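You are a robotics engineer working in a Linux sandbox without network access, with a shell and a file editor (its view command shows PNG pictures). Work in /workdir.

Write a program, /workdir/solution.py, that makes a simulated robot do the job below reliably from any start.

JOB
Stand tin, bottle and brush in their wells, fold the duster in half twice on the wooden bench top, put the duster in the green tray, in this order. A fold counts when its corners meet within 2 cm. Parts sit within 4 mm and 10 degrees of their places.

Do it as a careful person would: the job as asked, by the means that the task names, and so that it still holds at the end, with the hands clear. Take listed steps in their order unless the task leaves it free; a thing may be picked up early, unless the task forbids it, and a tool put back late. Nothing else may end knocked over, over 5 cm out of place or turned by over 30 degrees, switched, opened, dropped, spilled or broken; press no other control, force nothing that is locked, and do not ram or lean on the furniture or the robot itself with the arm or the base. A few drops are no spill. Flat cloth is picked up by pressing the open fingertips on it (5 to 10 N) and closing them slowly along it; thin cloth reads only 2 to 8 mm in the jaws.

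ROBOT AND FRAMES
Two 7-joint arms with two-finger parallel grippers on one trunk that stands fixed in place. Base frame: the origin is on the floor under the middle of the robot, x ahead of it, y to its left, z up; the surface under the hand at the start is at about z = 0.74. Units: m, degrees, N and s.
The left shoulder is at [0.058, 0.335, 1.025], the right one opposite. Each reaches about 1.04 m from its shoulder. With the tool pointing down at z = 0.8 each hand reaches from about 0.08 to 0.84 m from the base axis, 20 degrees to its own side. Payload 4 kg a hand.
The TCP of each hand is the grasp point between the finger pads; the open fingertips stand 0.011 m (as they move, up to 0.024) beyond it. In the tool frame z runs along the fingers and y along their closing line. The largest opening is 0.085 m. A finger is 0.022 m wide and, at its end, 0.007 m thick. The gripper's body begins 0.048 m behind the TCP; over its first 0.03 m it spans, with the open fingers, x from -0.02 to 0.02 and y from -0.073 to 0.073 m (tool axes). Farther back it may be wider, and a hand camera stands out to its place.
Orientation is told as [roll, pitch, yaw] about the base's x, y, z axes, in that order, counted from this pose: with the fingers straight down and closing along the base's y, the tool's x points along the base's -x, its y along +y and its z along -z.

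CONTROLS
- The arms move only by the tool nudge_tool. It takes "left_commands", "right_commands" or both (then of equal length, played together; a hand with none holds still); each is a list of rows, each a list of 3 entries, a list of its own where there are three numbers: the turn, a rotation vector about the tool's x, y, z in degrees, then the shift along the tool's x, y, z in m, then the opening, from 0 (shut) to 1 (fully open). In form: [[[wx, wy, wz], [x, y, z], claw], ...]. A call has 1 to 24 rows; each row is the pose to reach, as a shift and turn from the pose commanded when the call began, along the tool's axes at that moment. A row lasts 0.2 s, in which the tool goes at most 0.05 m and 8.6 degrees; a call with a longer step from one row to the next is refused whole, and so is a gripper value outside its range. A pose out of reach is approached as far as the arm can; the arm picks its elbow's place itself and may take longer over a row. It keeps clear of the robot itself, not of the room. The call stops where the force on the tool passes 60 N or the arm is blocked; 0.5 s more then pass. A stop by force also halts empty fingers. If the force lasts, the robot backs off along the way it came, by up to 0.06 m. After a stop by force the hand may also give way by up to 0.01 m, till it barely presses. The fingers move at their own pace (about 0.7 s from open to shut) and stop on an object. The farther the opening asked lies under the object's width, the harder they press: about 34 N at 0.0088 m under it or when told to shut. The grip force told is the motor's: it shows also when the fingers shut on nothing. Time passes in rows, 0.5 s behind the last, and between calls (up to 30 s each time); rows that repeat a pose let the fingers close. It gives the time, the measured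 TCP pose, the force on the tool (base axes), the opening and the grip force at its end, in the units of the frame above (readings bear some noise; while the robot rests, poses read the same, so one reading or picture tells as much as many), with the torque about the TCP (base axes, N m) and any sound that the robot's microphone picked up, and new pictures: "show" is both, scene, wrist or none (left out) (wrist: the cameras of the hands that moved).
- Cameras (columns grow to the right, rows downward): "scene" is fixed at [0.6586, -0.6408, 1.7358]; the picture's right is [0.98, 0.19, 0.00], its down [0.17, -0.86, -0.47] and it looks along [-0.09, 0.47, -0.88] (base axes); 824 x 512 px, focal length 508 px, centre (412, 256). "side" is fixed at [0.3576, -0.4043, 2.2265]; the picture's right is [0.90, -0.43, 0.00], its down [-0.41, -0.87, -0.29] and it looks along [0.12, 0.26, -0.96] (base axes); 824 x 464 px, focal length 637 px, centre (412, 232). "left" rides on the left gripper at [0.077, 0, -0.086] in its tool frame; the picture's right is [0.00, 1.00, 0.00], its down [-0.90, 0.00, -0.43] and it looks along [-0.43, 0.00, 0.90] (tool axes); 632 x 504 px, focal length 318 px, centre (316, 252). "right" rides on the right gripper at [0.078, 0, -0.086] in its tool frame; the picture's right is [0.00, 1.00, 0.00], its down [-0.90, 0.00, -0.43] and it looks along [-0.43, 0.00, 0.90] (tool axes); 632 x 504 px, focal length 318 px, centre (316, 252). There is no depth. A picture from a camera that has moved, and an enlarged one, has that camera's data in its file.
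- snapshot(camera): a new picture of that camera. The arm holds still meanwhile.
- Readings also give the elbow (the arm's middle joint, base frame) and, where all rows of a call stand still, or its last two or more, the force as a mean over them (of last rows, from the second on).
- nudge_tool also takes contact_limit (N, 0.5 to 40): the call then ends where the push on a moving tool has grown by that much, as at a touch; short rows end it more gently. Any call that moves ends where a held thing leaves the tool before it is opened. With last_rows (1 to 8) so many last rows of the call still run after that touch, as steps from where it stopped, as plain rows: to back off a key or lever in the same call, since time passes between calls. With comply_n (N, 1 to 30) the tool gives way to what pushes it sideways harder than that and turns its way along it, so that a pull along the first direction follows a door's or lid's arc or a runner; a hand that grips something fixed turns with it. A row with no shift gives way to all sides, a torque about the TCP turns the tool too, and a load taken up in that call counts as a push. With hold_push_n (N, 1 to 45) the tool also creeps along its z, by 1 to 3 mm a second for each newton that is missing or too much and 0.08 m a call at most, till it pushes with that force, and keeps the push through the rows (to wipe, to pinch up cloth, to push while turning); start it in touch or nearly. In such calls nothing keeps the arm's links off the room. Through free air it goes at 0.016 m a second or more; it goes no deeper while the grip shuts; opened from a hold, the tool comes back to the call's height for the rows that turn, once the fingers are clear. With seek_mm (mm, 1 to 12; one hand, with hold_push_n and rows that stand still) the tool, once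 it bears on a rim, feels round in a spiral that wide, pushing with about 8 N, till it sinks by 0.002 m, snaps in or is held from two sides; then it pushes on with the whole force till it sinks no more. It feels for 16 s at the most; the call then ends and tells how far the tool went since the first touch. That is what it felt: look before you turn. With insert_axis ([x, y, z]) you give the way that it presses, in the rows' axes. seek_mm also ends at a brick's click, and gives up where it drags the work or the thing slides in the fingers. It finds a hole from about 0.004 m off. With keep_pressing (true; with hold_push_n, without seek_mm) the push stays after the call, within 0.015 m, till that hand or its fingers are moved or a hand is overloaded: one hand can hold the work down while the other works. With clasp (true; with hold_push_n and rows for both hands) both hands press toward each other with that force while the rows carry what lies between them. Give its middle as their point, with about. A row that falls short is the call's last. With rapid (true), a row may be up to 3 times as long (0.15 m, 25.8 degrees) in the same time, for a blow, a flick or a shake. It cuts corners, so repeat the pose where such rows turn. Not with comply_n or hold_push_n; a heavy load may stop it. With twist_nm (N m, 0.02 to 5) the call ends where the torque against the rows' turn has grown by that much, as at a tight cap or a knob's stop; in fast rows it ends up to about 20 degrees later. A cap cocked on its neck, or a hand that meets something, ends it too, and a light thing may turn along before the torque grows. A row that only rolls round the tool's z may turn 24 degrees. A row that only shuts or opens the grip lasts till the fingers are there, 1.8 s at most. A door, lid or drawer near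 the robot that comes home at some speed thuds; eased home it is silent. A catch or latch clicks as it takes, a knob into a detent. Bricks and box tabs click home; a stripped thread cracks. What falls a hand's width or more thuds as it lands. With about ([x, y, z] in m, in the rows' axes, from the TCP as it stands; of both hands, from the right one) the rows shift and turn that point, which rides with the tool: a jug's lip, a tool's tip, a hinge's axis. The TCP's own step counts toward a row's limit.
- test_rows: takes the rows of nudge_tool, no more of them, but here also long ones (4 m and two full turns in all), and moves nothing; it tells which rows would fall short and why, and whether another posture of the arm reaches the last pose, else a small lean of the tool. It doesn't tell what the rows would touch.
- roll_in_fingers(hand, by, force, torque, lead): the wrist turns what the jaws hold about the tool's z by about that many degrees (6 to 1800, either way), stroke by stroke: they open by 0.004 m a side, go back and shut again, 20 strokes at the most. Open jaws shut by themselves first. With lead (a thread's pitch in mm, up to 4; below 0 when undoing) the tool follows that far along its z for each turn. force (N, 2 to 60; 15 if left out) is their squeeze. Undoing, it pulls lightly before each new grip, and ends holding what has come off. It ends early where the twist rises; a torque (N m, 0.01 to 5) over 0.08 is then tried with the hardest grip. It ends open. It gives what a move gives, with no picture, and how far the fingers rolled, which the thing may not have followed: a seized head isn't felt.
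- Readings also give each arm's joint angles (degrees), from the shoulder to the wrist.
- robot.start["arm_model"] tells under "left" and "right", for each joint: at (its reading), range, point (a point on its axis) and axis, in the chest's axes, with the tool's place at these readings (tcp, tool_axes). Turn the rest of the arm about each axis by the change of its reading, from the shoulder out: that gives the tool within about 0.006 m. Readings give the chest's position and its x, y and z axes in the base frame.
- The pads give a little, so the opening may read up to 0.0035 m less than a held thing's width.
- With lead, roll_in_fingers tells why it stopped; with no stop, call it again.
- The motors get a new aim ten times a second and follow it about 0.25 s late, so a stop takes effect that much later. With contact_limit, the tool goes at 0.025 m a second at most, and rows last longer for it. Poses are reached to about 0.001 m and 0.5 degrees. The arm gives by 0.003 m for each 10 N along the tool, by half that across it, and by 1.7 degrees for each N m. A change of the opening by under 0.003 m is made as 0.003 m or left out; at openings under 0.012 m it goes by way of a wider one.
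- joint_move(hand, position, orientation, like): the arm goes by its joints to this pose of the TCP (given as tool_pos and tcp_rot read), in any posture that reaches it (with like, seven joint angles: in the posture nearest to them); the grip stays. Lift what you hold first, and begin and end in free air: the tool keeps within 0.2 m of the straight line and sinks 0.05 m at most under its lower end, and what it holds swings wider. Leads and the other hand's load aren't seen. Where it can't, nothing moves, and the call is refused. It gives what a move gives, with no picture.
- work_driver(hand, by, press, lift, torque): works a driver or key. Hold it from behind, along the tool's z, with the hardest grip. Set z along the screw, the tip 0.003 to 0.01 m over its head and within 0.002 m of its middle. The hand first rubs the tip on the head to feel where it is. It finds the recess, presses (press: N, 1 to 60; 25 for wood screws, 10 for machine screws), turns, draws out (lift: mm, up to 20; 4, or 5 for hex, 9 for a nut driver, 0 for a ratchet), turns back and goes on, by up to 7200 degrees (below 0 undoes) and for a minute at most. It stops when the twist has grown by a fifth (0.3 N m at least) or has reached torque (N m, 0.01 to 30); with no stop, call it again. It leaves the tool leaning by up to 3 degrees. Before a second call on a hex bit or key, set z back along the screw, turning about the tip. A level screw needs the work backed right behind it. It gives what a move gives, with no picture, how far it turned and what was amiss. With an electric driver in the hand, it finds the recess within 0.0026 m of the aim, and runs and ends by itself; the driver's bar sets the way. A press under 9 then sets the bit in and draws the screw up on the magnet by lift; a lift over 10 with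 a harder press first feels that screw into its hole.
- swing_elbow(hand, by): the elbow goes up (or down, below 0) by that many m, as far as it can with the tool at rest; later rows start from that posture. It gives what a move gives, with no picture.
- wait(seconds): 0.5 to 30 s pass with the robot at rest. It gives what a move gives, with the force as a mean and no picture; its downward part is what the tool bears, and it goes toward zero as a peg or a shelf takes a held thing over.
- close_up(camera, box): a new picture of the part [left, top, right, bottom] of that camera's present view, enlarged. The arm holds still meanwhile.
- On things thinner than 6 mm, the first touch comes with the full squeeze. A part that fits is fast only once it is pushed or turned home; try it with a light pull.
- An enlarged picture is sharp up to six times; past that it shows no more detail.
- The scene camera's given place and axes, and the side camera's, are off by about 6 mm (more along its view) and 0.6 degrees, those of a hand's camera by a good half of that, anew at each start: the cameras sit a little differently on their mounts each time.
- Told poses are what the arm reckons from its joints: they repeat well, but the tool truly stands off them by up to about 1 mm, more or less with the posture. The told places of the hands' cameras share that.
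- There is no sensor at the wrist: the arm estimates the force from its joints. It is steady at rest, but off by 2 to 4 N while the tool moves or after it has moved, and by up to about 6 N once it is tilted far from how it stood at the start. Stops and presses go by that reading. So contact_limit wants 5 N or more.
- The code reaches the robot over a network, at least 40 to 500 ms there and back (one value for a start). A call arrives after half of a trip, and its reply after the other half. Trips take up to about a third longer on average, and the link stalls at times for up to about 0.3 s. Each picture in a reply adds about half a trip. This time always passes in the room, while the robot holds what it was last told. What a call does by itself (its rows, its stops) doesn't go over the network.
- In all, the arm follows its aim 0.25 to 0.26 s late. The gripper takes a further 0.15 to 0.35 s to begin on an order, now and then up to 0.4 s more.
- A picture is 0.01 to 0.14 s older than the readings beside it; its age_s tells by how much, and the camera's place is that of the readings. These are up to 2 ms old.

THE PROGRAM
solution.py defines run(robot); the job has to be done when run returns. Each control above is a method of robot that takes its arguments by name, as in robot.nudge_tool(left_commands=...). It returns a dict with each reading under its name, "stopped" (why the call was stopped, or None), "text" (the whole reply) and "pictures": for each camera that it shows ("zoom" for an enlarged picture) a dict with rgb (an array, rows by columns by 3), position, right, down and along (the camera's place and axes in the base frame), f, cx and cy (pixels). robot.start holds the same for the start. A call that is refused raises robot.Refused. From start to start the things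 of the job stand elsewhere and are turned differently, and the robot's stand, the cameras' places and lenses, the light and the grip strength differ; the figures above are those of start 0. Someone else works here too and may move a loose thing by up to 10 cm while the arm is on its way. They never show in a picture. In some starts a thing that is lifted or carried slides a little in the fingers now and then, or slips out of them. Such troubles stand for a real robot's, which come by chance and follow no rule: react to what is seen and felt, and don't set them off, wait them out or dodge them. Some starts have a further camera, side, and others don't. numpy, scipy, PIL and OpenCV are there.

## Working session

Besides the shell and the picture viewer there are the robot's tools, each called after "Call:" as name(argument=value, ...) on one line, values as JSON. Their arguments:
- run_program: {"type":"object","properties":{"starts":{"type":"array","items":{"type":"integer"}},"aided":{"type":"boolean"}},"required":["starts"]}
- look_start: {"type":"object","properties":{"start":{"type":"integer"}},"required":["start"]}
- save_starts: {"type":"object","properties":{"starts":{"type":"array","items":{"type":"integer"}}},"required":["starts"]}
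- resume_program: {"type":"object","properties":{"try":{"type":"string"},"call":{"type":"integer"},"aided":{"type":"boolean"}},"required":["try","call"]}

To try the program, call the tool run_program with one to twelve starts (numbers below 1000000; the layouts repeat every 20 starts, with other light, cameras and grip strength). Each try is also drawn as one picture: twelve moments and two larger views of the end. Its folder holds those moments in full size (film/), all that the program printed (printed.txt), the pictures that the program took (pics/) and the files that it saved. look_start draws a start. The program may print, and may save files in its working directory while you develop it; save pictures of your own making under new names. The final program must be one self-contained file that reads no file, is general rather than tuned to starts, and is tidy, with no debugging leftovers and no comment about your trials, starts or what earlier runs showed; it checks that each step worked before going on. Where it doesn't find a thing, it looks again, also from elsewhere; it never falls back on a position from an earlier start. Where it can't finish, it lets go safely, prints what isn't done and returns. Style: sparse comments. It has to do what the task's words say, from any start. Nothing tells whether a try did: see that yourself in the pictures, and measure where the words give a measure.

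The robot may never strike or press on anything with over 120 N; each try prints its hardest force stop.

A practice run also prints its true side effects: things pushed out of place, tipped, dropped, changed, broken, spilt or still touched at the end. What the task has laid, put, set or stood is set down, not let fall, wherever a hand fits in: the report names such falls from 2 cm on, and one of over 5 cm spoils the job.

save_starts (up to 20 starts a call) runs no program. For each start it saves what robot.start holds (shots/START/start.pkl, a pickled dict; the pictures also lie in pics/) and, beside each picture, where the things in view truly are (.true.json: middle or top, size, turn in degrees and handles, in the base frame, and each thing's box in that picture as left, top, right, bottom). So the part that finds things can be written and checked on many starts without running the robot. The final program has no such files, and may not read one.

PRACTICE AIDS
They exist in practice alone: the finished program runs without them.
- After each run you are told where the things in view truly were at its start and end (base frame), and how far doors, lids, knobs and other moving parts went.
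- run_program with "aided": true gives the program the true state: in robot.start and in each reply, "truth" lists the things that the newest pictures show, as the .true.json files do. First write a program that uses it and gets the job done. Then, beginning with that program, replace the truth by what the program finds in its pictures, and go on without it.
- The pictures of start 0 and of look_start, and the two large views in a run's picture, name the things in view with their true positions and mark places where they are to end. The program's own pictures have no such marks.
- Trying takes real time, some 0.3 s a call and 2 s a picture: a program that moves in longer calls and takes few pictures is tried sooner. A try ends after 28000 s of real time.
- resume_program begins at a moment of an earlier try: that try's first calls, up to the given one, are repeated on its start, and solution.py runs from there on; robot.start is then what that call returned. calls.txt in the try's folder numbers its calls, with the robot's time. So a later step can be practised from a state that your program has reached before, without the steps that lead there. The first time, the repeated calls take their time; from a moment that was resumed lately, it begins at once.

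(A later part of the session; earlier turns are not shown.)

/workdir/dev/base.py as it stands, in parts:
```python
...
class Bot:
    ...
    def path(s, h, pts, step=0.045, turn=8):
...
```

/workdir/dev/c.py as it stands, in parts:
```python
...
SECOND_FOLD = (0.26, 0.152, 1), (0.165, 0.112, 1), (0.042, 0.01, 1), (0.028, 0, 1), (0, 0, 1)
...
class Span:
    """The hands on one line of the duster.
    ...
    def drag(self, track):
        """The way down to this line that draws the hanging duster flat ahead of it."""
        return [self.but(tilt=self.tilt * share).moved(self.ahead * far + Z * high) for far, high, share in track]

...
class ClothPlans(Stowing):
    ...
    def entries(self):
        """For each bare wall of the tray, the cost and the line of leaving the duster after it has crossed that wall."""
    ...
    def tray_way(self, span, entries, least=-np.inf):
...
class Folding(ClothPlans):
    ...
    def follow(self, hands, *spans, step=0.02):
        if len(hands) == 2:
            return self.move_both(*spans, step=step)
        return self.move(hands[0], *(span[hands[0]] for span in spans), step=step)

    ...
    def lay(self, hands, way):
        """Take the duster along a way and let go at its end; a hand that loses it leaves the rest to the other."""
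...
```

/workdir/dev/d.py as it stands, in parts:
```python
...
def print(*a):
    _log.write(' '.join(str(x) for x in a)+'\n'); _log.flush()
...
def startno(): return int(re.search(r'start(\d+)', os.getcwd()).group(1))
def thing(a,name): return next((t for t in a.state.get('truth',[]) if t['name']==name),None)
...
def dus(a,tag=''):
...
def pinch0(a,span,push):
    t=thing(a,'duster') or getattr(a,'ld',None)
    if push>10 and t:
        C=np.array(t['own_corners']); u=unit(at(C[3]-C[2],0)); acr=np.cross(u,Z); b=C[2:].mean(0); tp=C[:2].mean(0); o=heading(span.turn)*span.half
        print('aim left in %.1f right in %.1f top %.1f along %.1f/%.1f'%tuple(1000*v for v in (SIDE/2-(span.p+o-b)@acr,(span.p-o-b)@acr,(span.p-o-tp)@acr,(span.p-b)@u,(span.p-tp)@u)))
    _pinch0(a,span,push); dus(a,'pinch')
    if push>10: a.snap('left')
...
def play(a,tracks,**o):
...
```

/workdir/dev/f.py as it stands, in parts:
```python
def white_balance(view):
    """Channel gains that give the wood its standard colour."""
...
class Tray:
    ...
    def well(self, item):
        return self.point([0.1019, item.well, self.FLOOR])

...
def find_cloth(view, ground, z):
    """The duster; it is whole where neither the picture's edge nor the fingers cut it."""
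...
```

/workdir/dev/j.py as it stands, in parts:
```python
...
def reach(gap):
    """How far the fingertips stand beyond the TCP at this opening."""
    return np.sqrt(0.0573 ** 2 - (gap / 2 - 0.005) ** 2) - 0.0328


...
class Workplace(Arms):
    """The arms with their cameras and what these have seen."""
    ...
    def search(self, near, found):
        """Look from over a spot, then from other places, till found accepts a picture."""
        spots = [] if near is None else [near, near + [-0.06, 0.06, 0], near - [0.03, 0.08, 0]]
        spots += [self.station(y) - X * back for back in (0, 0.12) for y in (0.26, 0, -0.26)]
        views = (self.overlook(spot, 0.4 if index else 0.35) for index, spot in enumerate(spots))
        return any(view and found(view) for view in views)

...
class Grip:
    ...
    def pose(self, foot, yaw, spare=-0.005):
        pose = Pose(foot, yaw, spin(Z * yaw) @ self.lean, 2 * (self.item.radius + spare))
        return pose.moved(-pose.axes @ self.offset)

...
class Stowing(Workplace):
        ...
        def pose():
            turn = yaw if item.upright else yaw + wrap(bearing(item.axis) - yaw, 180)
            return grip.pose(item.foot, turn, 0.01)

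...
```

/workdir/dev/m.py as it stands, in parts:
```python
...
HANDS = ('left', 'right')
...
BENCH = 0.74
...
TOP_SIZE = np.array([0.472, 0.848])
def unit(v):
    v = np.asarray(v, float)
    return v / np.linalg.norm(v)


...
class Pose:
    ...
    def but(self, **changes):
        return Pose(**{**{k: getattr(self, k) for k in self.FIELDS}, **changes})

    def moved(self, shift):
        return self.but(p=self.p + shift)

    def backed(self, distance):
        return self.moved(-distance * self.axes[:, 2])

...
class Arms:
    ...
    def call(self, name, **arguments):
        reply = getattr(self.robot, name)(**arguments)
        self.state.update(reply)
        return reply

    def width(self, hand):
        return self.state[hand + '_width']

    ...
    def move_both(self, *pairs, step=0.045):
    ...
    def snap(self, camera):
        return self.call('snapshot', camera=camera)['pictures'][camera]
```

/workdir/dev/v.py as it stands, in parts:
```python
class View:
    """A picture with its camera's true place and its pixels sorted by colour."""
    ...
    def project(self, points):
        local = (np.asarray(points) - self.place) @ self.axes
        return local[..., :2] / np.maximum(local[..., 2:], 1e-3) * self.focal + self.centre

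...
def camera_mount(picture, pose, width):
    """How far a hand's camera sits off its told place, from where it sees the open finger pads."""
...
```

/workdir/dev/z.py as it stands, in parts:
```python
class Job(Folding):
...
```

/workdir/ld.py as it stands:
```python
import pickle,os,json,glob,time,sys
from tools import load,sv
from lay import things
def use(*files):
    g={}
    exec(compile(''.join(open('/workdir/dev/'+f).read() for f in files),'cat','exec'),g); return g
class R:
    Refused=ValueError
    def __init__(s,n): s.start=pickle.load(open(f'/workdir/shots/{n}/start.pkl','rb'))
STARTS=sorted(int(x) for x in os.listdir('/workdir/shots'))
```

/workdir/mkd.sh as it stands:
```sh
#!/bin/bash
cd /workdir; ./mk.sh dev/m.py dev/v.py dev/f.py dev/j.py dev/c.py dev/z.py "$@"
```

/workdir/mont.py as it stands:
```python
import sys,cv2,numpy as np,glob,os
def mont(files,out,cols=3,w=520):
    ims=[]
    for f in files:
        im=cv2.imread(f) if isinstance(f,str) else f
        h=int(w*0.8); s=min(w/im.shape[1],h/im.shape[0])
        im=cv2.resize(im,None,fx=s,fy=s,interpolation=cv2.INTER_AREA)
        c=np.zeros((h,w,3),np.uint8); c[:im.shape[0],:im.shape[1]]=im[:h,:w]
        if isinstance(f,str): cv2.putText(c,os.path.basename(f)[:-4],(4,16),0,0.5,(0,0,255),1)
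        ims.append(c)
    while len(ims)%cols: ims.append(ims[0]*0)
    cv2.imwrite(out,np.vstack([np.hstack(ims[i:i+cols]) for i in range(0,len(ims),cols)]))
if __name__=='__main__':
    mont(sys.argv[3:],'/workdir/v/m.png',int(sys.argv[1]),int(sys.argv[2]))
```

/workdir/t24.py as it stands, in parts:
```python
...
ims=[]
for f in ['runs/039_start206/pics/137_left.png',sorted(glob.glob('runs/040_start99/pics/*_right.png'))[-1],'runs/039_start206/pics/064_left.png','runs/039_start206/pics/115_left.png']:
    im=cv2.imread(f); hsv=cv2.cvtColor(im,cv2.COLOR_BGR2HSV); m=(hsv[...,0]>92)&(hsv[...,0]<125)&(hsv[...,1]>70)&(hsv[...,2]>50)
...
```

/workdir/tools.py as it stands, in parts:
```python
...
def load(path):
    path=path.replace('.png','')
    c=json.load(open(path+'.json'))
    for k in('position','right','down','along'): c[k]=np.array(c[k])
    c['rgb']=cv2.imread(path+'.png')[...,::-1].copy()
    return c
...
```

```bash
cd /workdir && cat crop.py; for s in 449 452 454 438; do echo $s; ls runs/051_start$s/pics/*.png | tail -12 | xargs -n1 basename | tr '\n' ' '; echo; done; grep -h -e spread -e laid runs/051_start454/log.txt; tail -12 runs/051_start454/calls.txt; ls runs/051_start454/film
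```

```text
import sys,cv2,numpy as np,glob,os
from mont import mont
def crop(f):
    im=cv2.imread(f); hsv=cv2.cvtColor(im,cv2.COLOR_BGR2HSV); m=(hsv[...,0]>98)&(hsv[...,0]<125)&(hsv[...,1]>110)&(hsv[...,2]>50)
    m=cv2.morphologyEx(np.uint8(m),cv2.MORPH_OPEN,np.ones((5,5)))
    n,l,st,c=cv2.connectedComponentsWithStats(m)
    if n>1:
        k=1+np.argmax(st[1:,4]/(1+(np.hypot(c[1:,0]-316,c[1:,1]-200)/120)**2)); x,y,w,h=st[k,:4]; im=im[max(y-15,0):y+h+15,max(x-15,0):x+w+15]
    s=500/max(im.shape[:2]); im=cv2.resize(im,None,fx=s,fy=s,interpolation=cv2.INTER_CUBIC)
    cv2.putText(im,f.split('/')[1][-7:]+' '+os.path.basename(f)[:-4],(4,16),0,0.6,(0,0,255),2); return im
if __name__=='__main__':
    mont([crop(f) for f in sys.argv[3:]],'/workdir/v/m.png',int(sys.argv[1]),int(sys.argv[2]))
449
102_right.png 107_left.png 108_right.png 123_left.png 131_left.png 132_right.png 139_left.png 147_left.png 150_right.png 152_right.png 165_right.png 166_right.png 
452
111_right.png 116_left.png 117_right.png 131_left.png 139_left.png 140_right.png 147_left.png 155_left.png 158_right.png 160_right.png 173_right.png 174_right.png 
454
065_right.png 069_right.png 071_right.png 085_right.png 094_right.png 097_right.png 102_left.png 103_right.png 118_left.png 126_left.png 127_right.png 135_left.png 
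438
108_right.png 113_left.png 114_right.png 128_right.png 135_left.png 136_right.png 144_left.png 151_right.png 158_left.png 159_right.png 166_left.png 174_left.png 
161s laid (528 40 90) w2.4/2.4 top21 0-3(-8 1 1) 1-2(-3 0 2) len 319 318
189s spread 23 43 -56 103 65 62 -108
Stopped: the duster could not be laid down. Not done: fold the duster twice, put the duster in the tray
103 192.1 s nudge_tool
104 193.5 s nudge_tool
105 201.7 s nudge_tool
106 203.6 s nudge_tool
107 205.3 s nudge_tool
108 205.6 s snapshot
109 208.0 s nudge_tool
110 210.4 s nudge_tool
111 212.9 s nudge_tool
112 217.9 s nudge_tool
113 219.5 s nudge_tool
114 221.5 s nudge_tool
00_0s.png
01_23s.png
02_34s.png
03_55s.png
04_74s.png
05_86s.png
06_105s.png
07_122s.png
08_144s.png
09_170s.png
10_194s.png
11_222s.png
```

View /workdir/runs/051_start454/film.png

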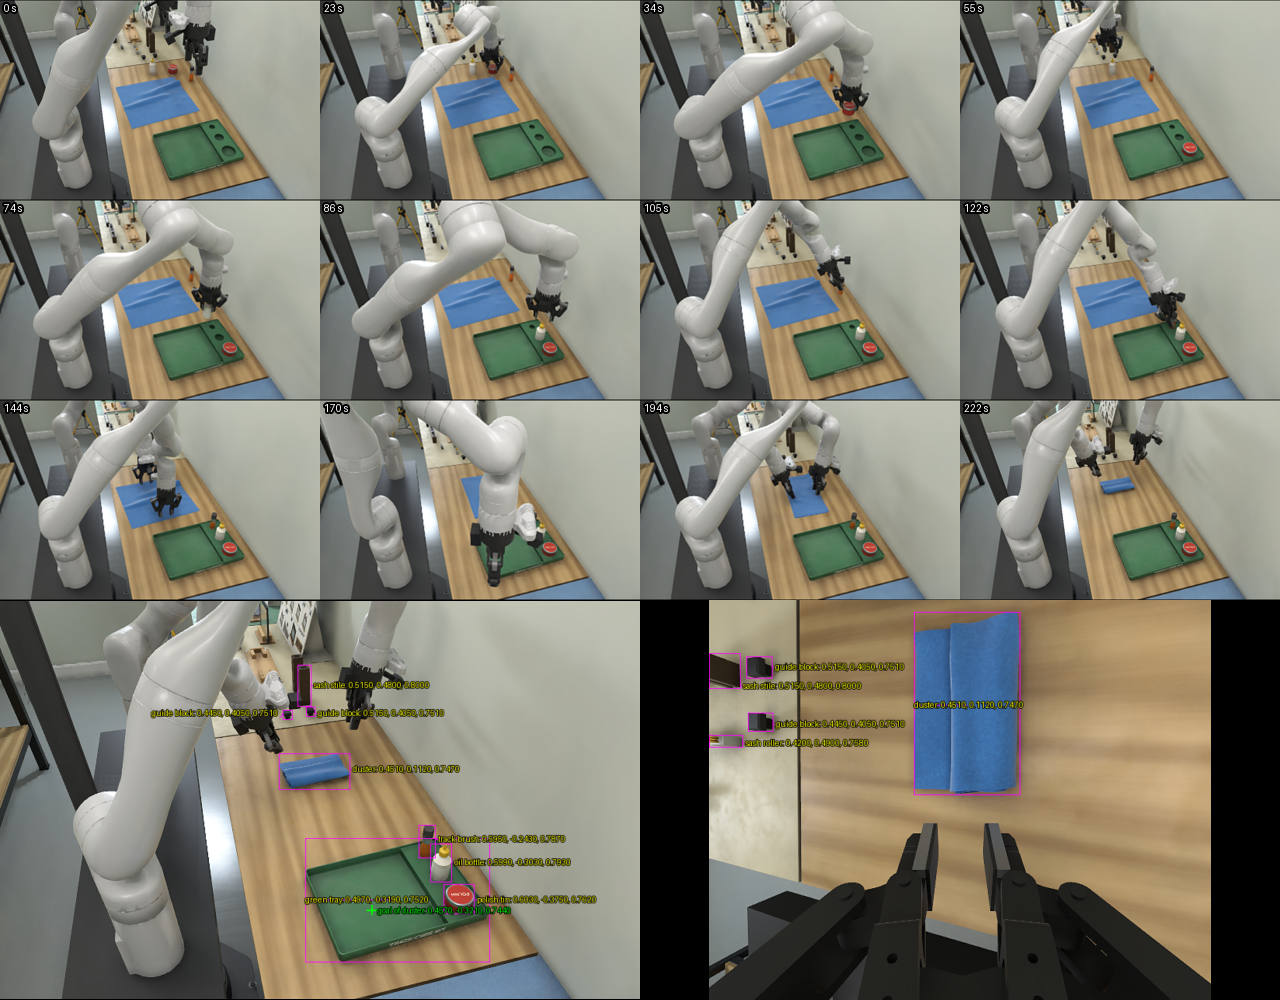

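```bash
cd /workdir && grep -c ' touch 1[4-7]' runs/047*/log.txt runs/050*/log.txt runs/051*/log.txt | awk -F'[/_:]' '{a[$2]+=$NF} END{for(k in a)print k,a[k]}'; P=runs/051_start449/pics; Q=runs/051_start438/pics; python3 mont.py 4 330 $P/123_left.png $P/131_left.png $P/132_right.png $P/139_left.png $Q/128_right.png $Q/135_left.png $Q/136_right.png $Q/144_left.png $P/147_left.png $P/150_right.png $P/165_right.png runs/051_start452/pics/147_left.png
```

```text
050 2
051 5
047 3
```

View /workdir/v/m.png

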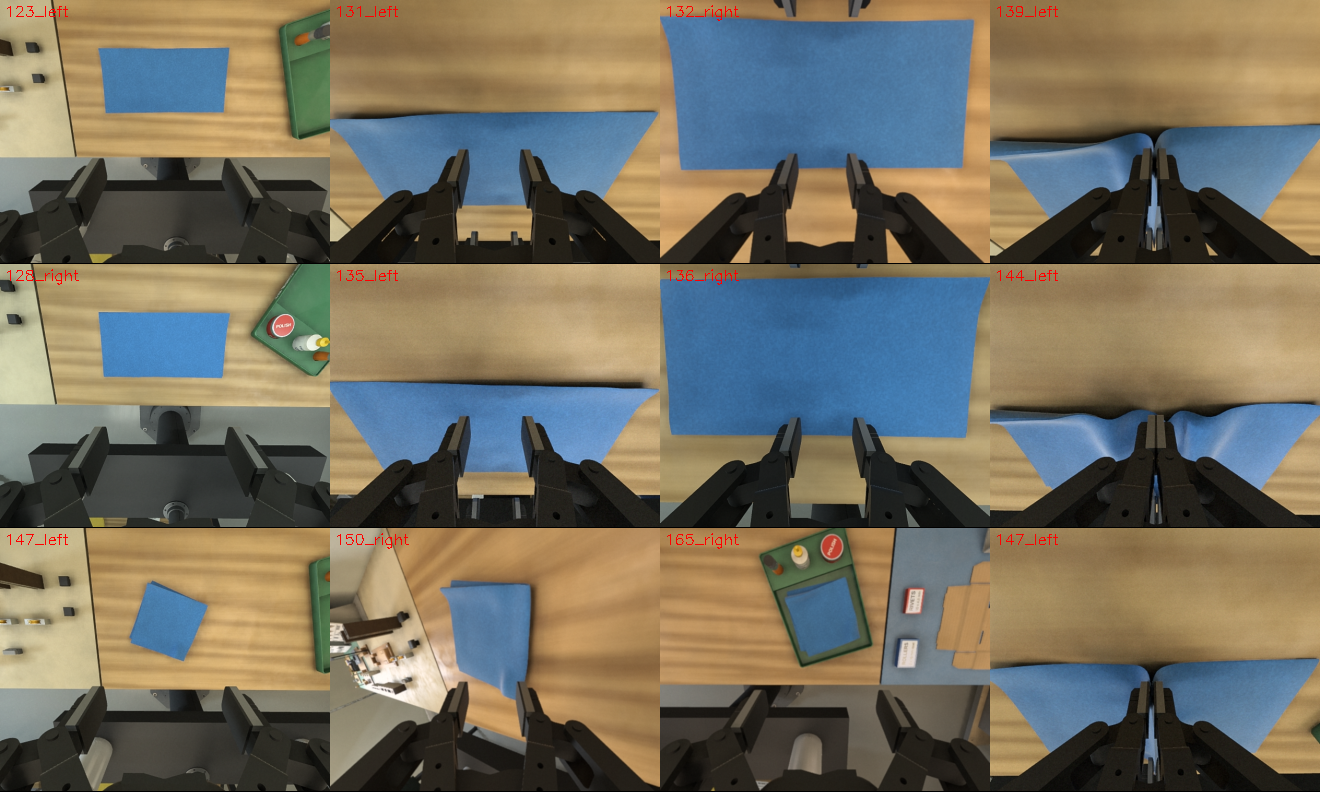

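```bash
cd /workdir && tail -7 runs/051_start449/log.txt | cut -c1-200; echo; tail -9 runs/047_start301/log.txt | cut -c1-200; echo; tail -8 runs/051_start452/log.txt | cut -c1-200;  echo; tail -8 runs/051_start451/log.txt | cut -c1-200; python3 crop.py 4 330 runs/051_start449/pics/{147_left,150_right,152_right,165_right}.png runs/051_start452/pics/{155_left,158_right,160_right,173_right}.png
```

```text
228s laid (460 40 -20) J 12 76 -69 132 134 78 -175 w3.7/3.9 top25 MAX 17 0-3(-17 -2 0) 1-2(-6 -6 -1) 3-2(3 -2 3)
236s seen [166.3 163.6] 0.95 yaw-21 folds 2 top21 MAX 16 0-3(-16 -1 0) 1-2(-6 -7 -1) 3-2(3 -3 3)
245s seen [166.1 163.8] 0.95 yaw-21 folds 2 top21 MAX 16 0-3(-16 -1 0) 1-2(-6 -7 -1) 3-2(3 -3 3)
266s laid (488 -446 18) w85.1/3.9 top28 MAX 30 0-3(-20 -22 -4) 1-2(-2 -9 -1) 3-2(3 0 3)
273s seen [179.6 171.1] 0.91 yaw15 folds 2 intray [0.6 2.6] 93 top22 MAX 30 0-3(-20 -22 -4) 1-2(-2 -8 -1) 3-2(3 1 3)
273s final True 0.93/1.0 0.81/1.3 0.90/1.3
end

166s spread 22 42 -56 103 64 61 -106
180s pinch w2.3/7.0 top30 0-3(-5 2 1) 1-2(0 -1 2) len 285 282
197s laid (400 80 -20) J 21 84 -77 130 131 93 -175 w3.9/6.6 top36 MAX 18 0-3(-18 -1 0) 1-2(-9 -10 -2) 3-2(7 -3 2)
206s seen [162.3 167.2] 0.95 yaw-27 folds 2 top20 MAX 18 0-3(-18 -2 0) 1-2(-8 -9 -2) 3-2(7 -2 2)
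214s seen [163.2 168.4] 0.94 yaw-27 folds 2 top20 MAX 18 0-3(-18 -2 0) 1-2(-8 -9 -2) 3-2(7 -2 2)
232s laid (415 -347 -12) w84.6/3.9 top26 MAX 46 0-3(-37 -27 -4) 1-2(-5 -9 -1) 3-2(6 -1 3)
238s seen [181.2 179.6] 0.86 yaw-14 folds 2 intray [-12.6   2. ] 101 top22 MAX 46 0-3(-37 -27 -4) 1-2(-4 -10 -1) 3-2(7 -2 3)
238s final True 0.94/0.8 0.84/0.9 0.00/0.5
end

185s pinch w3.6/2.8 top34 0-3(-8 1 1) 1-2(-1 0 2) len 282 281
194s laid (520 80 -10) J 4 70 -63 121 135 53 -159 w3.6/3.1 top25 MAX 26 0-3(-15 -7 0) 1-2(-8 -13 -1) 3-2(10 6 3)
202s seen [161.  169.6] 0.94 yaw-10 folds 2 top24 MAX 26 0-3(-15 -7 0) 1-2(-8 -13 -1) 3-2(10 6 3)
210s seen [161.2 169.6] 0.94 yaw-10 folds 2 top24 MAX 26 0-3(-15 -7 0) 1-2(-8 -13 -1) 3-2(10 6 3)
226s laid (528 -317 -11) w84.8/3.1 top24 MAX 15 0-3(-12 -3 1) 1-2(-5 -8 -1) 3-2(8 -1 3)
231s seen [164.3 169.6] 0.95 yaw-13 folds 2 intray [0.7 2. ] 89 top24 MAX 16 0-3(-12 -3 1) 1-2(-5 -9 -1) 3-2(8 -1 3)
231s final True 0.93/0.5 0.88/1.5 0.00/0.3
end

200s laid (580 160 0) J 13 63 -45 102 130 22 -151 w3.2/2.8 top26 MAX 22 0-3(-6 1 2) 1-2(-8 -17 0) 3-2(4 1 2)
209s seen [164.3 161.5] 0.96 yaw-0 folds 2 top17 MAX 22 0-3(-5 -1 3) 1-2(-8 -17 0) 3-2(4 1 2)
219s unwind right
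228s seen [164.  161.1] 0.96 yaw-0 folds 2 top17 MAX 22 0-3(-5 -1 3) 1-2(-8 -17 0) 3-2(4 1 2)
248s laid (527 -303 -25) w85.1/3.2 top23 MAX 14 0-3(-4 2 2) 1-2(-9 -8 -1) 3-2(4 -3 1)
254s seen [167.7 166. ] 0.95 yaw-27 folds 2 intray [1. 8.] 94 top21 MAX 14 0-3(-4 1 2) 1-2(-9 -7 -1) 3-2(4 -2 1)
254s final True 0.92/1.1 0.85/1.9 0.00/0.4
end
```

View /workdir/v/m.png

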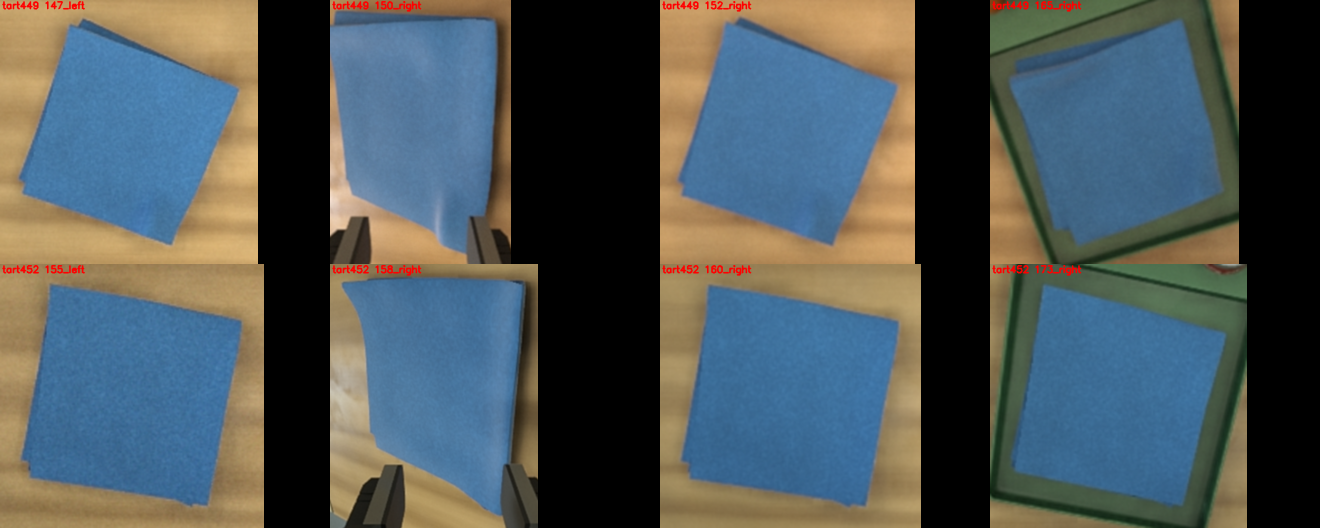

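```bash
cd /workdir && tail -22 runs/051_start449/calls.txt | tr '\n' ';'; echo; cat dev/e16.py; grep -h OFF runs/049*/log.txt runs/048*/log.txt | cut -c1-250 | head; tail -22 runs/047_start301/calls.txt | tr '\n' ';'
```

```text
114 223.4 s nudge_tool;115 227.8 s nudge_tool;116 229.4 s nudge_tool;117 231.5 s nudge_tool;118 236.3 s nudge_tool;119 236.8 s snapshot;120 241.7 s nudge_tool;121 242.2 s snapshot;122 245.4 s nudge_tool;123 245.9 s snapshot;124 249.4 s nudge_tool;125 251.1 s nudge_tool;126 253.0 s nudge_tool;127 255.3 s nudge_tool;128 257.4 s nudge_tool;129 262.6 s nudge_tool;130 266.0 s nudge_tool;131 268.1 s nudge_tool;132 270.2 s nudge_tool;133 272.6 s nudge_tool;134 273.1 s snapshot;135 273.7 s snapshot;

def run(robot):
  try:
    a=Job(robot)
    a.move_both({h:a.pose(h).but(p=at(a.pose(h).p,1.05),gap=JAWS) for h in HANDS})
    a.move_both({h:Pose([.48,.24*SIGN[h],1.05],180*SIGN[h]) for h in HANDS})
    a.state['pictures']={h:a.snap(h) for h in HANDS}
    a.begin(); a.stand(a.items[0]); print('end')
  except Exception: print(traceback.format_exc())
OFF 64s left 7 0 [557. -25. 786.] 180 [0. 0.] [ 44  56  17  68 -16  58 -25] stopped in row 2 (left hand): the held thing left the tool;  stopped in row 2 (left hand): the held thing left the tool; the commanded pose is now the measured one
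OFF 64s right 4 0 [417. -25. 784.] -180 [23. -0.] [ 71  40  27 119   7   9 -59] stopped in row 2 (left hand): the held thing left the tool;  stopped in row 2 (left hand): the held thing left the tool; the commanded pose is now the measured one
OFF 79s left 12 2 [565. 118. 778.] 179 [-9. -1.] [ 24  55   7  73 -10  62 -14] None 
OFF 58s left 6 0 [556. -28. 786.] 179 [0. 0.] [ 30  56 -12  67  12  57 -42] stopped in row 2 (left hand): the held thing left the tool;  stopped in row 2 (left hand): the held thing left the tool; the commanded pose is now the measured one
OFF 58s right 4 0 [416. -25. 784.] -181 [23. -0.] [ 69  40  23 119  20  10 -73] stopped in row 2 (left hand): the held thing left the tool;  stopped in row 2 (left hand): the held thing left the tool; the commanded pose is now the measured one
OFF 77s left 4 0 [564. 123. 786.] 178 [-10.   0.] [ 24  54   7  72 -10  64 -12] stopped in row 2 (left hand): the held thing left the tool;  stops so far: 1, the hardest at 60 N stopped in row 2 (left hand): the held thing left the tool; the commande
OFF 77s right 6 0 [423. 129. 785.] -182 [20. -1.] [ 67  49  10  89  17  35 -76] stopped in row 2 (left hand): the held thing left the tool;  stops so far: 1, the hardest at 60 N stopped in row 2 (left hand): the held thing left the tool; the commande
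OFF 55s left 3 1 [562.  58. 786.] 179 [-10.   0.] [ 22  58  -9  65   3  67 -28] stopped in row 2 (left hand): the held thing left the tool;  stopped in row 2 (left hand): the held thing left the tool; the commanded pose is now the measured one
OFF 55s right 5 1 [421.  59. 785.] -181 [20. -0.] [ 70  44  20 102   6  25 -62] stopped in row 2 (left hand): the held thing left the tool;  stopped in row 2 (left hand): the held thing left the tool; the commanded pose is now the measured one
104 197.4 s nudge_tool;105 199.1 s nudge_tool;106 201.0 s nudge_tool;107 205.8 s nudge_tool;108 206.1 s snapshot;109 211.3 s nudge_tool;110 211.5 s snapshot;111 214.5 s nudge_tool;112 214.7 s snapshot;113 217.9 s nudge_tool;114 218.1 s snapshot;115 219.7 s nudge_tool;116 221.4 s nudge_tool;117 223.4 s nudge_tool;118 224.6 s nudge_tool;119 229.9 s nudge_tool;120 232.1 s nudge_tool;121 233.9 s nudge_tool;122 235.9 s nudge_tool;123 238.3 s nudge_tool;124 238.5 s snapshot;125 238.9 s snapshot;
```

```bash
cd /workdir && cat > dev/e19.py <<'E'

ADV,RISE=0,0
def setup(robot):
    a=Job(robot); a.snap('scene')
    b=np.array(thing(a,'wooden bench top')['top'][:2]); a.low,a.high=b-TOP_SIZE/2,b+TOP_SIZE/2
    t=thing(a,'green tray'); a.tray=Tray(*t['centre'][:2],t['yaw'])
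    for it in a.items: it.foot=a.tray.well(it); a.seated.append(it)
    return a
def zoom(a,name,p,r=50):
    v=View(a.snap('scene')); u=v.project(p); z=a.call('close_up',camera='scene',box=[int(u[0]-r),int(u[1]-r),int(u[0]+r),int(u[1]+r)])['pictures']['zoom']
    cv2.imwrite(name+'.png',z['rgb'][...,::-1])
def run(robot):
  try:
    a=setup(robot)
    if startno()==454:
        L,R=a.pose('left').but(gap=0),a.pose('right').but(gap=0); tl,tr=L.backed(-reach(0)).p,R.backed(-reach(0)).p
        print(tl*1000,tr*1000,a.state['left_wrist_force'],a.state['right_wrist_force'])
        way=Span([.46,-.04,BENCH+.011],0,np.linalg.norm(tl-tr)/2,(180,-180),(10,20),(5,20)).drag(SECOND_FOLD)
        print(way[0]['left'].p*1000,L.p*1000)
        r=a.move_both(*way[1:],step=.02); print(a.state['text'])
        zoom(a,'z0',a.pose('left').p+Z*.15,130); a.snap('left'); a.snap('right'); dus(a,'after')
        if r: print(a.move_both(*way[2:],step=.02)); dus(a,'again')
        return
    a.gap['right']=.04; P=a.pose('right'); turn=P.yaw+180; tilt=np.linalg.norm(P.lean)
    s=Span([0,0,0],turn,0,(0,-180),tilt=round(tilt),gap=.04); s=s.moved(P.p-s['right'].p); print(s.p*1000,turn,tilt)
    dus(a,'before'); zoom(a,'z0',s.p+s.ahead*.06); a.snap('right')
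    rows=[s.but(gap=.04*k/6).moved((s.ahead*ADV+Z*RISE)*(1-k/6))['right'] for k in (5,4,3,2,1,0,0)]
    a.play({'right':rows}); a.snap('right'); dus(a,'shut'); zoom(a,'z1',s.p+s.ahead*.06)
    s=s.moved(s.ahead*ADV); _,way=a.tray_way(s,a.entries())
    a.follow(['right'],way[0],step=.025); a.snap('right'); dus(a,'raised')
    a.lay(['right'],way); a.snap('right'); dus(a,'done')
  except Exception: print(traceback.format_exc())
E
./mkd.sh dev/d.py dev/e19.py
```

```text
(no output)
```

Call:
resume_program(try="051_start449", call=126, aided=true)

```text
start 449: the program ran to its end; ended at 278 s after 16 calls; force stops 0; side effects: none; picture: runs/052_start449/film.png
truly, at the start (base frame, m): green tray middle [0.503, -0.374, 0.752], turned 17.0 degrees; polish tin middle [0.578, 0.278, 0.758], turned -29.0 degrees; oil bottle middle [0.584, 0.155, 0.789], turned -88.0 degrees; track brush middle [0.673, 0.168, 0.783], turned -168.0 degrees; duster middle [0.49, -0.04, 0.742], its own corners [[0.315, 0.099, 0.741], [0.348, -0.211, 0.741], [0.665, -0.176, 0.742], [0.63, 0.119, 0.741]], 98% lying open; wooden bench top top [0.511, -0.125, 0.74], turned 90.0 degrees; green tray top [0.465, -0.386, 0.744], turned 17.0 degrees; guide block middle [0.495, 0.355, 0.751], turned -90.0 degrees; guide block middle [0.565, 0.355, 0.751], turned -90.0 degrees; sash stile middle [0.565, 0.43, 0.8], turned -180.0 degrees; sash roller middle [0.47, 0.44, 0.758], turned -90.0 degrees; sash stile middle [0.565, 0.515, 0.8], turned -180.0 degrees
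truly, at the end (base frame, m): green tray middle [0.503, -0.372, 0.752], turned 18.0 degrees; polish tin middle [0.619, -0.4, 0.762], turned -25.0 degrees; oil bottle middle [0.597, -0.331, 0.793], turned -81.0 degrees; track brush middle [0.579, -0.274, 0.787], turned 119.0 degrees; duster middle [0.461, -0.382, 0.748], its own corners [[0.356, -0.346, 0.745], [0.369, -0.334, 0.745], [0.37, -0.326, 0.746], [0.373, -0.325, 0.749]], 28% lying open; wooden bench top top [0.511, -0.125, 0.74], turned 90.0 degrees; green tray top [0.465, -0.385, 0.744], turned 18.0 degrees; rivet carton middle [0.51, -0.61, 0.748], turned 0.0 degrees; roller carton middle [0.375, -0.61, 0.75], turned 0.0 degrees; dust seal middle [0.39, 0.525, 0.752], turned -90.0 degrees; sash roller middle [0.47, 0.525, 0.758], turned -90.0 degrees; roller rail middle [0.355, 0.725, 0.762], turned -90.0 degrees; brown card box inner wall middle [0.465, -0.721, 0.741], turned to -0.0 degrees (shut 90.0, open 0.0); sash roller middle [0.47, 0.44, 0.758], turned -90.0 degrees; sash stile middle [0.565, 0.515, 0.8], turned -180.0 degrees; sash stile middle [0.565, 0.43, 0.8], turned -180.0 degrees
truly, parts that move: brown card box left front ear turns from 90 (shut) to 0 (open) degrees: -0 at the start, -0 to -0 on the way, -0 at the end; brown card box right front ear turns from 90 (shut) to 0 (open) degrees: -0 at the start, -0 to -0 on the way, -0 at the end; brown card box front wall turns from 90 (shut) to 0 (open) degrees: -0 at the start, -0 to -0 on the way, -0 at the end; brown card box right side turns from 90 (shut) to 0 (open) degrees: 0 at the start, 0 to 0 on the way, 0 at the end; brown card box inner wall turns from 90 (shut) to 0 (open) degrees: -0 at the start, -0 to -0 on the way, -0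 at the end
```

Call:
resume_program(try="051_start454", call=110, aided=true)

```text
start 454: the program ran to its end; ended at 217 s after 6 calls; force stops 0; side effects: duster is still touched; picture: runs/053_start454/film.png
truly, at the start (base frame, m): green tray middle [0.497, -0.319, 0.752], turned 3.0 degrees; polish tin middle [0.57, 0.221, 0.758], turned 159.0 degrees; oil bottle middle [0.461, 0.241, 0.789], turned 170.0 degrees; track brush middle [0.637, 0.117, 0.783], turned 143.0 degrees; duster middle [0.42, 0.019, 0.742], its own corners [[0.246, 0.16, 0.741], [0.278, -0.152, 0.741], [0.594, -0.118, 0.742], [0.56, 0.178, 0.741]], 98% lying open; wooden bench top top [0.462, -0.075, 0.74], turned 90.0 degrees; green tray top [0.457, -0.321, 0.744], turned 3.0 degrees; guide block middle [0.515, 0.405, 0.751], turned -90.0 degrees; guide block middle [0.445, 0.405, 0.751], turned -90.0 degrees; sash stile middle [0.515, 0.48, 0.8], turned -180.0 degrees; sash roller middle [0.42, 0.49, 0.758], turned -90.0 degrees; sash stile middle [0.515, 0.565, 0.8], turned -180.0 degrees
truly, at the end (base frame, m): green tray middle [0.497, -0.319, 0.752], turned 3.0 degrees; polish tin middle [0.603, -0.375, 0.762], turned 168.0 degrees; oil bottle middle [0.599, -0.303, 0.793], turned 168.0 degrees; track brush middle [0.595, -0.243, 0.787], turned 94.0 degrees; duster middle [0.455, 0.027, 0.744], its own corners [[0.379, 0.106, 0.746], [0.379, 0.095, 0.741], [0.382, 0.104, 0.742], [0.389, 0.109, 0.745]], 25% lying open; wooden bench top top [0.462, -0.075, 0.74], turned 90.0 degrees; green tray top [0.457, -0.321, 0.744], turned 3.0 degrees; guide block middle [0.515, 0.405, 0.751], turned -90.0 degrees
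truly, parts that move: brown card box inner wall turns from 90 (shut) to 0 (open) degrees: -0 at the start, -0 to -0 on the way, -0 at the end
```

```bash
cd /workdir; for d in $(ls -d runs/* | tail -2); do echo $d; cat $d/log.txt | cut -c1-400; ls $d $d/pics | tr '\n' ' '; done
```

```text
runs/052_start449
[443.3  41.6 746.4] -20.736397031441925 40.00010399998143
253s before w85.1/40.7 top21 MAX 16 0-3(-16 -1 0) 1-2(-6 -7 -1) 3-2(3 -3 3)
258s shut w85.1/3.9 top19 MAX 30 0-3(-28 -10 -4) 1-2(-6 -7 -1) 3-2(3 -3 3)
262s raised w85.1/3.7 top55 MAX 30 0-3(-28 -11 -4) 1-2(-6 -7 -1) 3-2(3 -2 3)
272s laid (486 -448 18) w85.1/3.7 top27 MAX 28 0-3(-17 -22 -4) 1-2(-1 -8 -1) 3-2(3 1 3)
277s done w85.1/36.3 top23 MAX 27 0-3(-17 -21 -4) 1-2(-1 -8 -1) 3-2(3 1 3)
runs/052_start449: calls.txt film film.png log.txt pics printed.txt solution.py z0.png z1.png  runs/052_start449/pics: 157_scene.json 157_scene.png 158_scene.json 158_scene.png 159_zoom.json 159_zoom.png 160_right.json 160_right.png 162_right.json 162_right.png 163_scene.json 163_scene.png 164_zoom.json 164_zoom.png 166_right.json 166_right.png 173_right.json 173_right.png runs/053_start454
[522.7 221.3 901.9] [398.3 218.9 902.4] [-6.0, 4.3, -2.1] [4.8, -0.5, 2.7]
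[526.4 217.9 926.8] [527.1 219.6 925.7]
time: 215.1
left_tool_pos: [0.5259, -0.0426, 0.7746]
left_tcp_rot: [-5.8, -9.6, -180.0]
left_wrist_force: [-4.3, 0.3, 1.7]
left_wrist_torque: [0.05, 0.2, 0.06]
left_width: 0.0041
left_gripper_force: 20.6
left_joint angles: [45.8, 63.5, 20.8, 54.0, -19.7, 76.7, -27.2]
left_elbow: [0.3268, 0.0629, 1.2098]
right_tool_pos: [0.3894, -0.0449, 0.7729]
right_tcp_rot: [-21.4, 19.9, 176.2]
right_wrist_force: [4.5, 1.5, 1.1]
right_wrist_torque: [-0.09, -0.16, -0.36]
right_width: 0.0043
right_gripper_force: 18.1
right_joint angles: [3.6, 51.4, -49.8, 135.7, 130.2, 39.6, -159.1]
right_elbow: [0.386, -0.3172, 1.2908]
left joints allow a turn about the tool's z of: [230.0, -160.0]
right joints allow a turn about the tool's z of: [60.0, -360.0]
chest position: [-0.0002, -0.0, 1.0248]
chest axes: [[1.0, 0.0, 0.0001], [0.0, 1.0, 0.0], [-0.0001, 0.0, 1.0]]
215s after w4.1/4.3 top24 MAX 18 0-3(-10 -3 1) 1-2(-3 -9 -1) 3-2(7 5 3)
runs/053_start454: calls.txt film film.png log.txt pics printed.txt solution.py z0.png  runs/053_start454/pics: 139_scene.json 139_scene.png 141_scene.json 141_scene.png 142_zoom.json 142_zoom.png 143_left.json 143_left.png 144_right.json 144_right.png 
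```

```bash
cd /workdir && P=runs/052_start449; python3 mont.py 4 330 $P/z0.png $P/z1.png $P/pics/160_right.png $P/pics/162_right.png; sed -i 's/^ADV,RISE=.*/ADV,RISE=.015,0/' dev/e19.py; ./mkd.sh dev/d.py dev/e19.py
```

```text
(no output)
```

View /workdir/v/m.png

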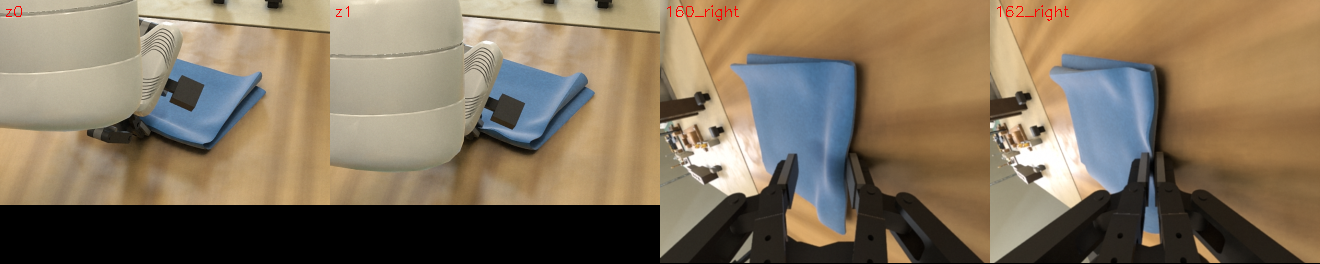

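Call:
resume_program(try="051_start449", call=126, aided=true)

```text
start 449: the program ran to its end; ended at 277 s after 16 calls; force stops 0; side effects: none; picture: runs/054_start449/film.png
truly, at the start (base frame, m): green tray middle [0.503, -0.374, 0.752], turned 17.0 degrees; polish tin middle [0.578, 0.278, 0.758], turned -29.0 degrees; oil bottle middle [0.584, 0.155, 0.789], turned -88.0 degrees; track brush middle [0.673, 0.168, 0.783], turned -168.0 degrees; duster middle [0.49, -0.04, 0.742], its own corners [[0.315, 0.099, 0.741], [0.348, -0.211, 0.741], [0.665, -0.176, 0.742], [0.63, 0.119, 0.741]], 98% lying open; wooden bench top top [0.511, -0.125, 0.74], turned 90.0 degrees; green tray top [0.465, -0.386, 0.744], turned 17.0 degrees; guide block middle [0.495, 0.355, 0.751], turned -90.0 degrees; guide block middle [0.565, 0.355, 0.751], turned -90.0 degrees; sash stile middle [0.565, 0.43, 0.8], turned -180.0 degrees; sash roller middle [0.47, 0.44, 0.758], turned -90.0 degrees; sash stile middle [0.565, 0.515, 0.8], turned -180.0 degrees
truly, at the end (base frame, m): green tray middle [0.503, -0.372, 0.752], turned 18.0 degrees; polish tin middle [0.619, -0.4, 0.762], turned -25.0 degrees; oil bottle middle [0.597, -0.331, 0.793], turned -81.0 degrees; track brush middle [0.579, -0.274, 0.787], turned 119.0 degrees; duster middle [0.457, -0.391, 0.748], its own corners [[0.355, -0.371, 0.745], [0.365, -0.345, 0.745], [0.364, -0.334, 0.746], [0.367, -0.334, 0.749]], 28% lying open; wooden bench top top [0.511, -0.125, 0.74], turned 90.0 degrees; green tray top [0.465, -0.385, 0.744], turned 18.0 degrees; rivet carton middle [0.51, -0.61, 0.748], turned 0.0 degrees; roller carton middle [0.375, -0.61, 0.75], turned 0.0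 degrees; dust seal middle [0.39, 0.525, 0.752], turned -90.0 degrees; sash roller middle [0.47, 0.525, 0.758], turned -90.0 degrees; roller rail middle [0.355, 0.725, 0.762], turned -90.0 degrees; brown card box inner wall middle [0.465, -0.721, 0.741], turned to -0.0 degrees (shut 90.0, open 0.0); sash roller middle [0.47, 0.44, 0.758], turned -90.0 degrees; sash stile middle [0.565, 0.515, 0.8], turned -180.0 degrees; sash stile middle [0.565, 0.43, 0.8], turned -180.0 degrees
truly, parts that move: brown card box front wall turns from 90 (shut) to 0 (open) degrees: -0 at the start, -0 to -0 on the way, -0 at the end; brown card box inner wall turns from 90 (shut) to 0 (open) degrees: -0 at the start, -0 to -0 on the way, -0 at the end
```

```bash
cd /workdir; for d in $(ls -d runs/* | tail -1); do echo $d; cat $d/log.txt | cut -c1-400; done
```

```text
runs/054_start449
[443.3  41.6 746.4] -20.736397031441925 40.00010399998143
253s before w85.1/40.7 top21 MAX 16 0-3(-16 -1 0) 1-2(-6 -7 -1) 3-2(3 -3 3)
258s shut w85.1/9.9 top21 MAX 17 0-3(-17 -2 0) 1-2(-6 -7 -1) 3-2(3 -2 3)
262s raised w85.1/9.9 top53 MAX 23 0-3(-22 -8 -1) 1-2(-6 -6 -1) 3-2(3 -2 3)
272s laid (486 -448 18) w85.1/3.9 top30 MAX 40 0-3(-12 -38 -4) 1-2(0 -10 -1) 3-2(2 1 3)
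276s done w85.1/36.3 top24 MAX 39 0-3(-12 -37 -4) 1-2(1 -11 -1) 3-2(3 0 3)
```

Call:
save_starts(starts=[435,436,437,438,443,445,448,449,451,452,454,459,420,421,422,424,426,427,430,433])

```text
shots/435: start.pkl, pics/000_scene.true.json, pics/000_right.true.json, pics/000_left.true.json, pics/000_side.true.json
shots/436: start.pkl, pics/000_scene.true.json, pics/000_right.true.json, pics/000_left.true.json, pics/000_side.true.json
shots/437: start.pkl, pics/000_scene.true.json, pics/000_right.true.json, pics/000_left.true.json, pics/000_side.true.json
shots/438: start.pkl, pics/000_scene.true.json, pics/000_right.true.json, pics/000_left.true.json, pics/000_side.true.json
shots/443: start.pkl, pics/000_scene.true.json, pics/000_right.true.json, pics/000_left.true.json, pics/000_side.true.json
shots/445: start.pkl, pics/000_scene.true.json, pics/000_right.true.json, pics/000_left.true.json, pics/000_side.true.json
shots/448: start.pkl, pics/000_scene.true.json, pics/000_right.true.json, pics/000_left.true.json, pics/000_side.true.json
shots/449: start.pkl, pics/000_scene.true.json, pics/000_right.true.json, pics/000_left.true.json, pics/000_side.true.json
shots/451: start.pkl, pics/000_scene.true.json, pics/000_right.true.json, pics/000_left.true.json, pics/000_side.true.json
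shots/452: start.pkl, pics/000_scene.true.json, pics/000_right.true.json, pics/000_left.true.json, pics/000_side.true.json
shots/454: start.pkl, pics/000_scene.true.json, pics/000_right.true.json, pics/000_left.true.json, pics/000_side.true.json
shots/459: start.pkl, pics/000_scene.true.json, pics/000_right.true.json, pics/000_left.true.json, pics/000_side.true.json
shots/420: start.pkl, pics/000_scene.true.json, pics/000_right.true.json, pics/000_left.true.json, pics/000_side.true.json
shots/421: start.pkl, pics/000_scene.true.json, pics/000_right.true.json, pics/000_left.true.json, pics/000_side.true.json
shots/422: start.pkl, pics/000_scene.true.json, pics/000_right.true.json, pics/000_left.true.json, pics/000_side.true.json
shots/424: start.pkl, pics/000_scene.true.json, pics/000_right.true.json, pics/000_left.true.json, pics/000_side.true.json
shots/426: start.pkl, pics/000_scene.true.json, pics/000_right.true.json, pics/000_left.true.json, pics/000_side.true.json
shots/427: start.pkl, pics/000_scene.true.json, pics/000_right.true.json, pics/000_left.true.json, pics/000_side.true.json
shots/430: start.pkl, pics/000_scene.true.json, pics/000_right.true.json, pics/000_left.true.json, pics/000_side.true.json
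shots/433: start.pkl, pics/000_scene.true.json, pics/000_right.true.json, pics/000_left.true.json, pics/000_side.true.json
```

```bash
cd /workdir && cat > t29.py <<'E'
from ld import *
import numpy as np, cv2, json, re
g=use('m.py','v.py','f.py','j.py','c.py'); globals().update(g)
np.set_printoptions(precision=1,suppress=True,linewidth=200)
def pic(f):
    d=json.load(open(f[:-4]+'.json')); d={k:(np.array(v) if isinstance(v,list) else v) for k,v in d.items()}; d['rgb']=cv2.imread(f)[...,::-1].copy(); return d
for d in sorted(glob.glob('runs/05[01]_start*')):
    s=int(d[-3:]); log=open(d+'/log.txt').read(); m=re.search(r'left in (\S+) right in (\S+) top (\S+) along (\S+)/(\S+)',log)
    if not m: continue
    a=Workplace(R(s)); mt={}; gn={}
    for h in HANDS:
        p=a.state['pictures'][h]; mt[h]=camera_mount(p,a.pose(h),a.width(h)); gn[h]=white_balance(View(p,mt[h]))
    fs=sorted(glob.glob(d+'/pics/*_left.png')+glob.glob(d+'/pics/*_right.png')); sur=None
    for f in fs:
        h='left' if 'left' in f else 'right'; v=View(pic(f),mt[h],gn[h])
        if v.place[2]>1.1 and int(os.path.basename(f)[:3])>40:
            c=find_cloth(v,lambda p:np.ones(p.shape[:-1],bool)&(p[...,1]>-.3),BENCH+.002)
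            if c and c.folds==1: sur=c; sh=h; sv_=v
        elif sur and h=='right' and v.place[2]<.98:
            c=find_cloth(v,lambda p:np.ones(p.shape[:-1],bool),BENCH+.002); break
    along=unit(sur.corners[3]-sur.corners[2]); mid=sur.corners.mean(0)-along*.0023; acr=np.cross(along,Z)
    true=mid-along*float(m[4])/1000; st=mid-acr*.03
    e=lambda c,st:((c.edge(st,along)+c.edge(st,-along))/2-true)@along*1000
    edge=sur.edge(mid,-acr)+acr*(.0205 if '051' in d else .02)-acr*float(m[2])/1000
    ce=np.mean([(c.edge(mid+along*k,-acr)-edge)@acr for k in(-.08,.08)])*1000
    print(d[-12:],sh[0],'aim',m[4],m[5],'survey mid %.1f near mid %.1f'%(e(sur,st),e(c,st)),'| loose survey %.1f near %.1f'%((sur.edge(mid,-acr)-edge)@acr*1000,ce),'top %.1f'%(float(m[2])-float(m[3])),mt['right'][:3]*1000,mt['right'][3:])
E
python3 t29.py 2>&1 | grep -v Warn
```

```text
050_start420 r aim 0.1 0.2 survey mid 1.9 near mid 1.9 | loose survey -2.1 near -3.7 top -4.0 [-0.2  0.8  1.7] [ 0.2 -0.1 -0.1]
050_start421 l aim 1.4 1.0 survey mid 3.0 near mid 0.4 | loose survey -2.5 near -4.9 top -5.0 [ 0.4 -1.3 -8.5] [-0.2 -0.2  0. ]
050_start422 r aim -0.2 -0.6 survey mid 1.0 near mid 1.1 | loose survey -4.9 near -6.2 top -6.0 [ 2.  -1.5  0.4] [0.3 0.  0. ]
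050_start424 r aim -2.4 -2.8 survey mid -0.8 near mid -0.2 | loose survey -1.5 near -4.3 top -6.0 [ 1.5 -0.2  2.9] [-0.  -0.1  0.2]
050_start426 r aim 1.5 0.1 survey mid 4.2 near mid 4.1 | loose survey -2.1 near -4.2 top -4.5 [-1.1  1.8 -8.9] [ 0.1 -0.   0.2]
050_start427 l aim 0.8 -0.1 survey mid 2.5 near mid 3.6 | loose survey -2.9 near -5.6 top -5.1 [-3.2  5.4  6.7] [ 0.5 -0.   0.1]
050_start430 r aim 1.3 -0.2 survey mid 3.7 near mid 5.2 | loose survey 1.5 near -2.5 top -3.0 [-1.3 -1.2 -1.6] [ 0.4  0.2 -0.1]
050_start433 r aim -0.1 -1.1 survey mid 2.4 near mid 2.3 | loose survey -0.9 near -4.1 top -7.0 [-2.8  0.4 -9.9] [-0.   0.4  0.1]
050_start436 r aim -0.5 -1.4 survey mid 1.4 near mid 1.6 | loose survey -4.7 near -5.9 top -4.5 [-1.   1.3 -5. ] [ 0.1 -0.2 -0.3]
050_start437 r aim -1.5 -2.0 survey mid 0.0 near mid 0.5 | loose survey -3.0 near -4.4 top -5.0 [ 0.6 -1.  -2.8] [-0.  -0.2 -0.2]
050_start438 r aim -5.1 -7.6 survey mid -2.3 near mid -0.7 | loose survey -1.6 near -2.7 top -5.0 [-1.  -1.9  0.6] [ 0.3  0.1 -0.1]
051_start435 r aim 1.6 0.7 survey mid 3.9 near mid 4.0 | loose survey -1.6 near -3.0 top -3.5 [-2.4 -4.  -0.8] [0.  0.  0.1]
051_start436 l aim -0.1 -1.1 survey mid 2.6 near mid 1.3 | loose survey -1.9 near -5.8 top -4.5 [-1.   1.3 -5. ] [ 0.1 -0.2 -0.3]
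051_start437 r aim -1.9 -2.3 survey mid 0.1 near mid 0.3 | loose survey -3.2 near -5.0 top -6.0 [ 0.6 -1.  -2.8] [-0.  -0.2 -0.2]
051_start438 r aim -4.8 -7.2 survey mid -2.1 near mid -0.6 | loose survey -0.9 near -3.5 top -6.0 [-1.  -1.9  0.6] [ 0.3  0.1 -0.1]
051_start443 r aim -0.3 -0.3 survey mid 1.5 near mid 1.7 | loose survey -1.9 near -5.1 top -5.0 [ 2.   1.4 -5.8] [0.4 0.2 0.4]
051_start445 r aim -1.6 -2.5 survey mid 0.6 near mid 0.7 | loose survey -2.7 near -3.8 top -4.0 [-3.3  1.7 -5.2] [ 0.1  0.1 -0.6]
051_start448 l aim -0.0 -0.9 survey mid 1.9 near mid 4.8 | loose survey -2.6 near -5.2 top -5.1 [-0.9  2.3  5.1] [0.1 0.2 0.1]
051_start449 l aim 0.6 -0.3 survey mid 2.1 near mid 3.4 | loose survey -3.9 near -3.3 top -5.0 [ 1.7 -3.6 -8. ] [0.2 0.  0.1]
051_start451 r aim 1.4 -0.6 survey mid 3.8 near mid 4.1 | loose survey -1.6 near -4.2 top -5.5 [0.8 2.6 3.5] [ 0.  -0.2  0.3]
051_start452 l aim -1.9 -1.8 survey mid -0.5 near mid 2.0 | loose survey -2.9 near -4.1 top -4.5 [-2.8  5.5  3.6] [0.1 0.2 0.2]
051_start454 l aim -0.6 -1.0 survey mid 1.5 near mid 0.5 | loose survey -3.2 near -6.6 top -5.5 [ 0.   1.9 -0.4] [-0.2  0.1 -0. ]
051_start459 r aim -1.1 -1.6 survey mid 1.1 near mid 0.8 | loose survey -1.1 near -3.1 top -4.5 [-1.9 -1.6  2.7] [-0.  -0.   0.1]
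```

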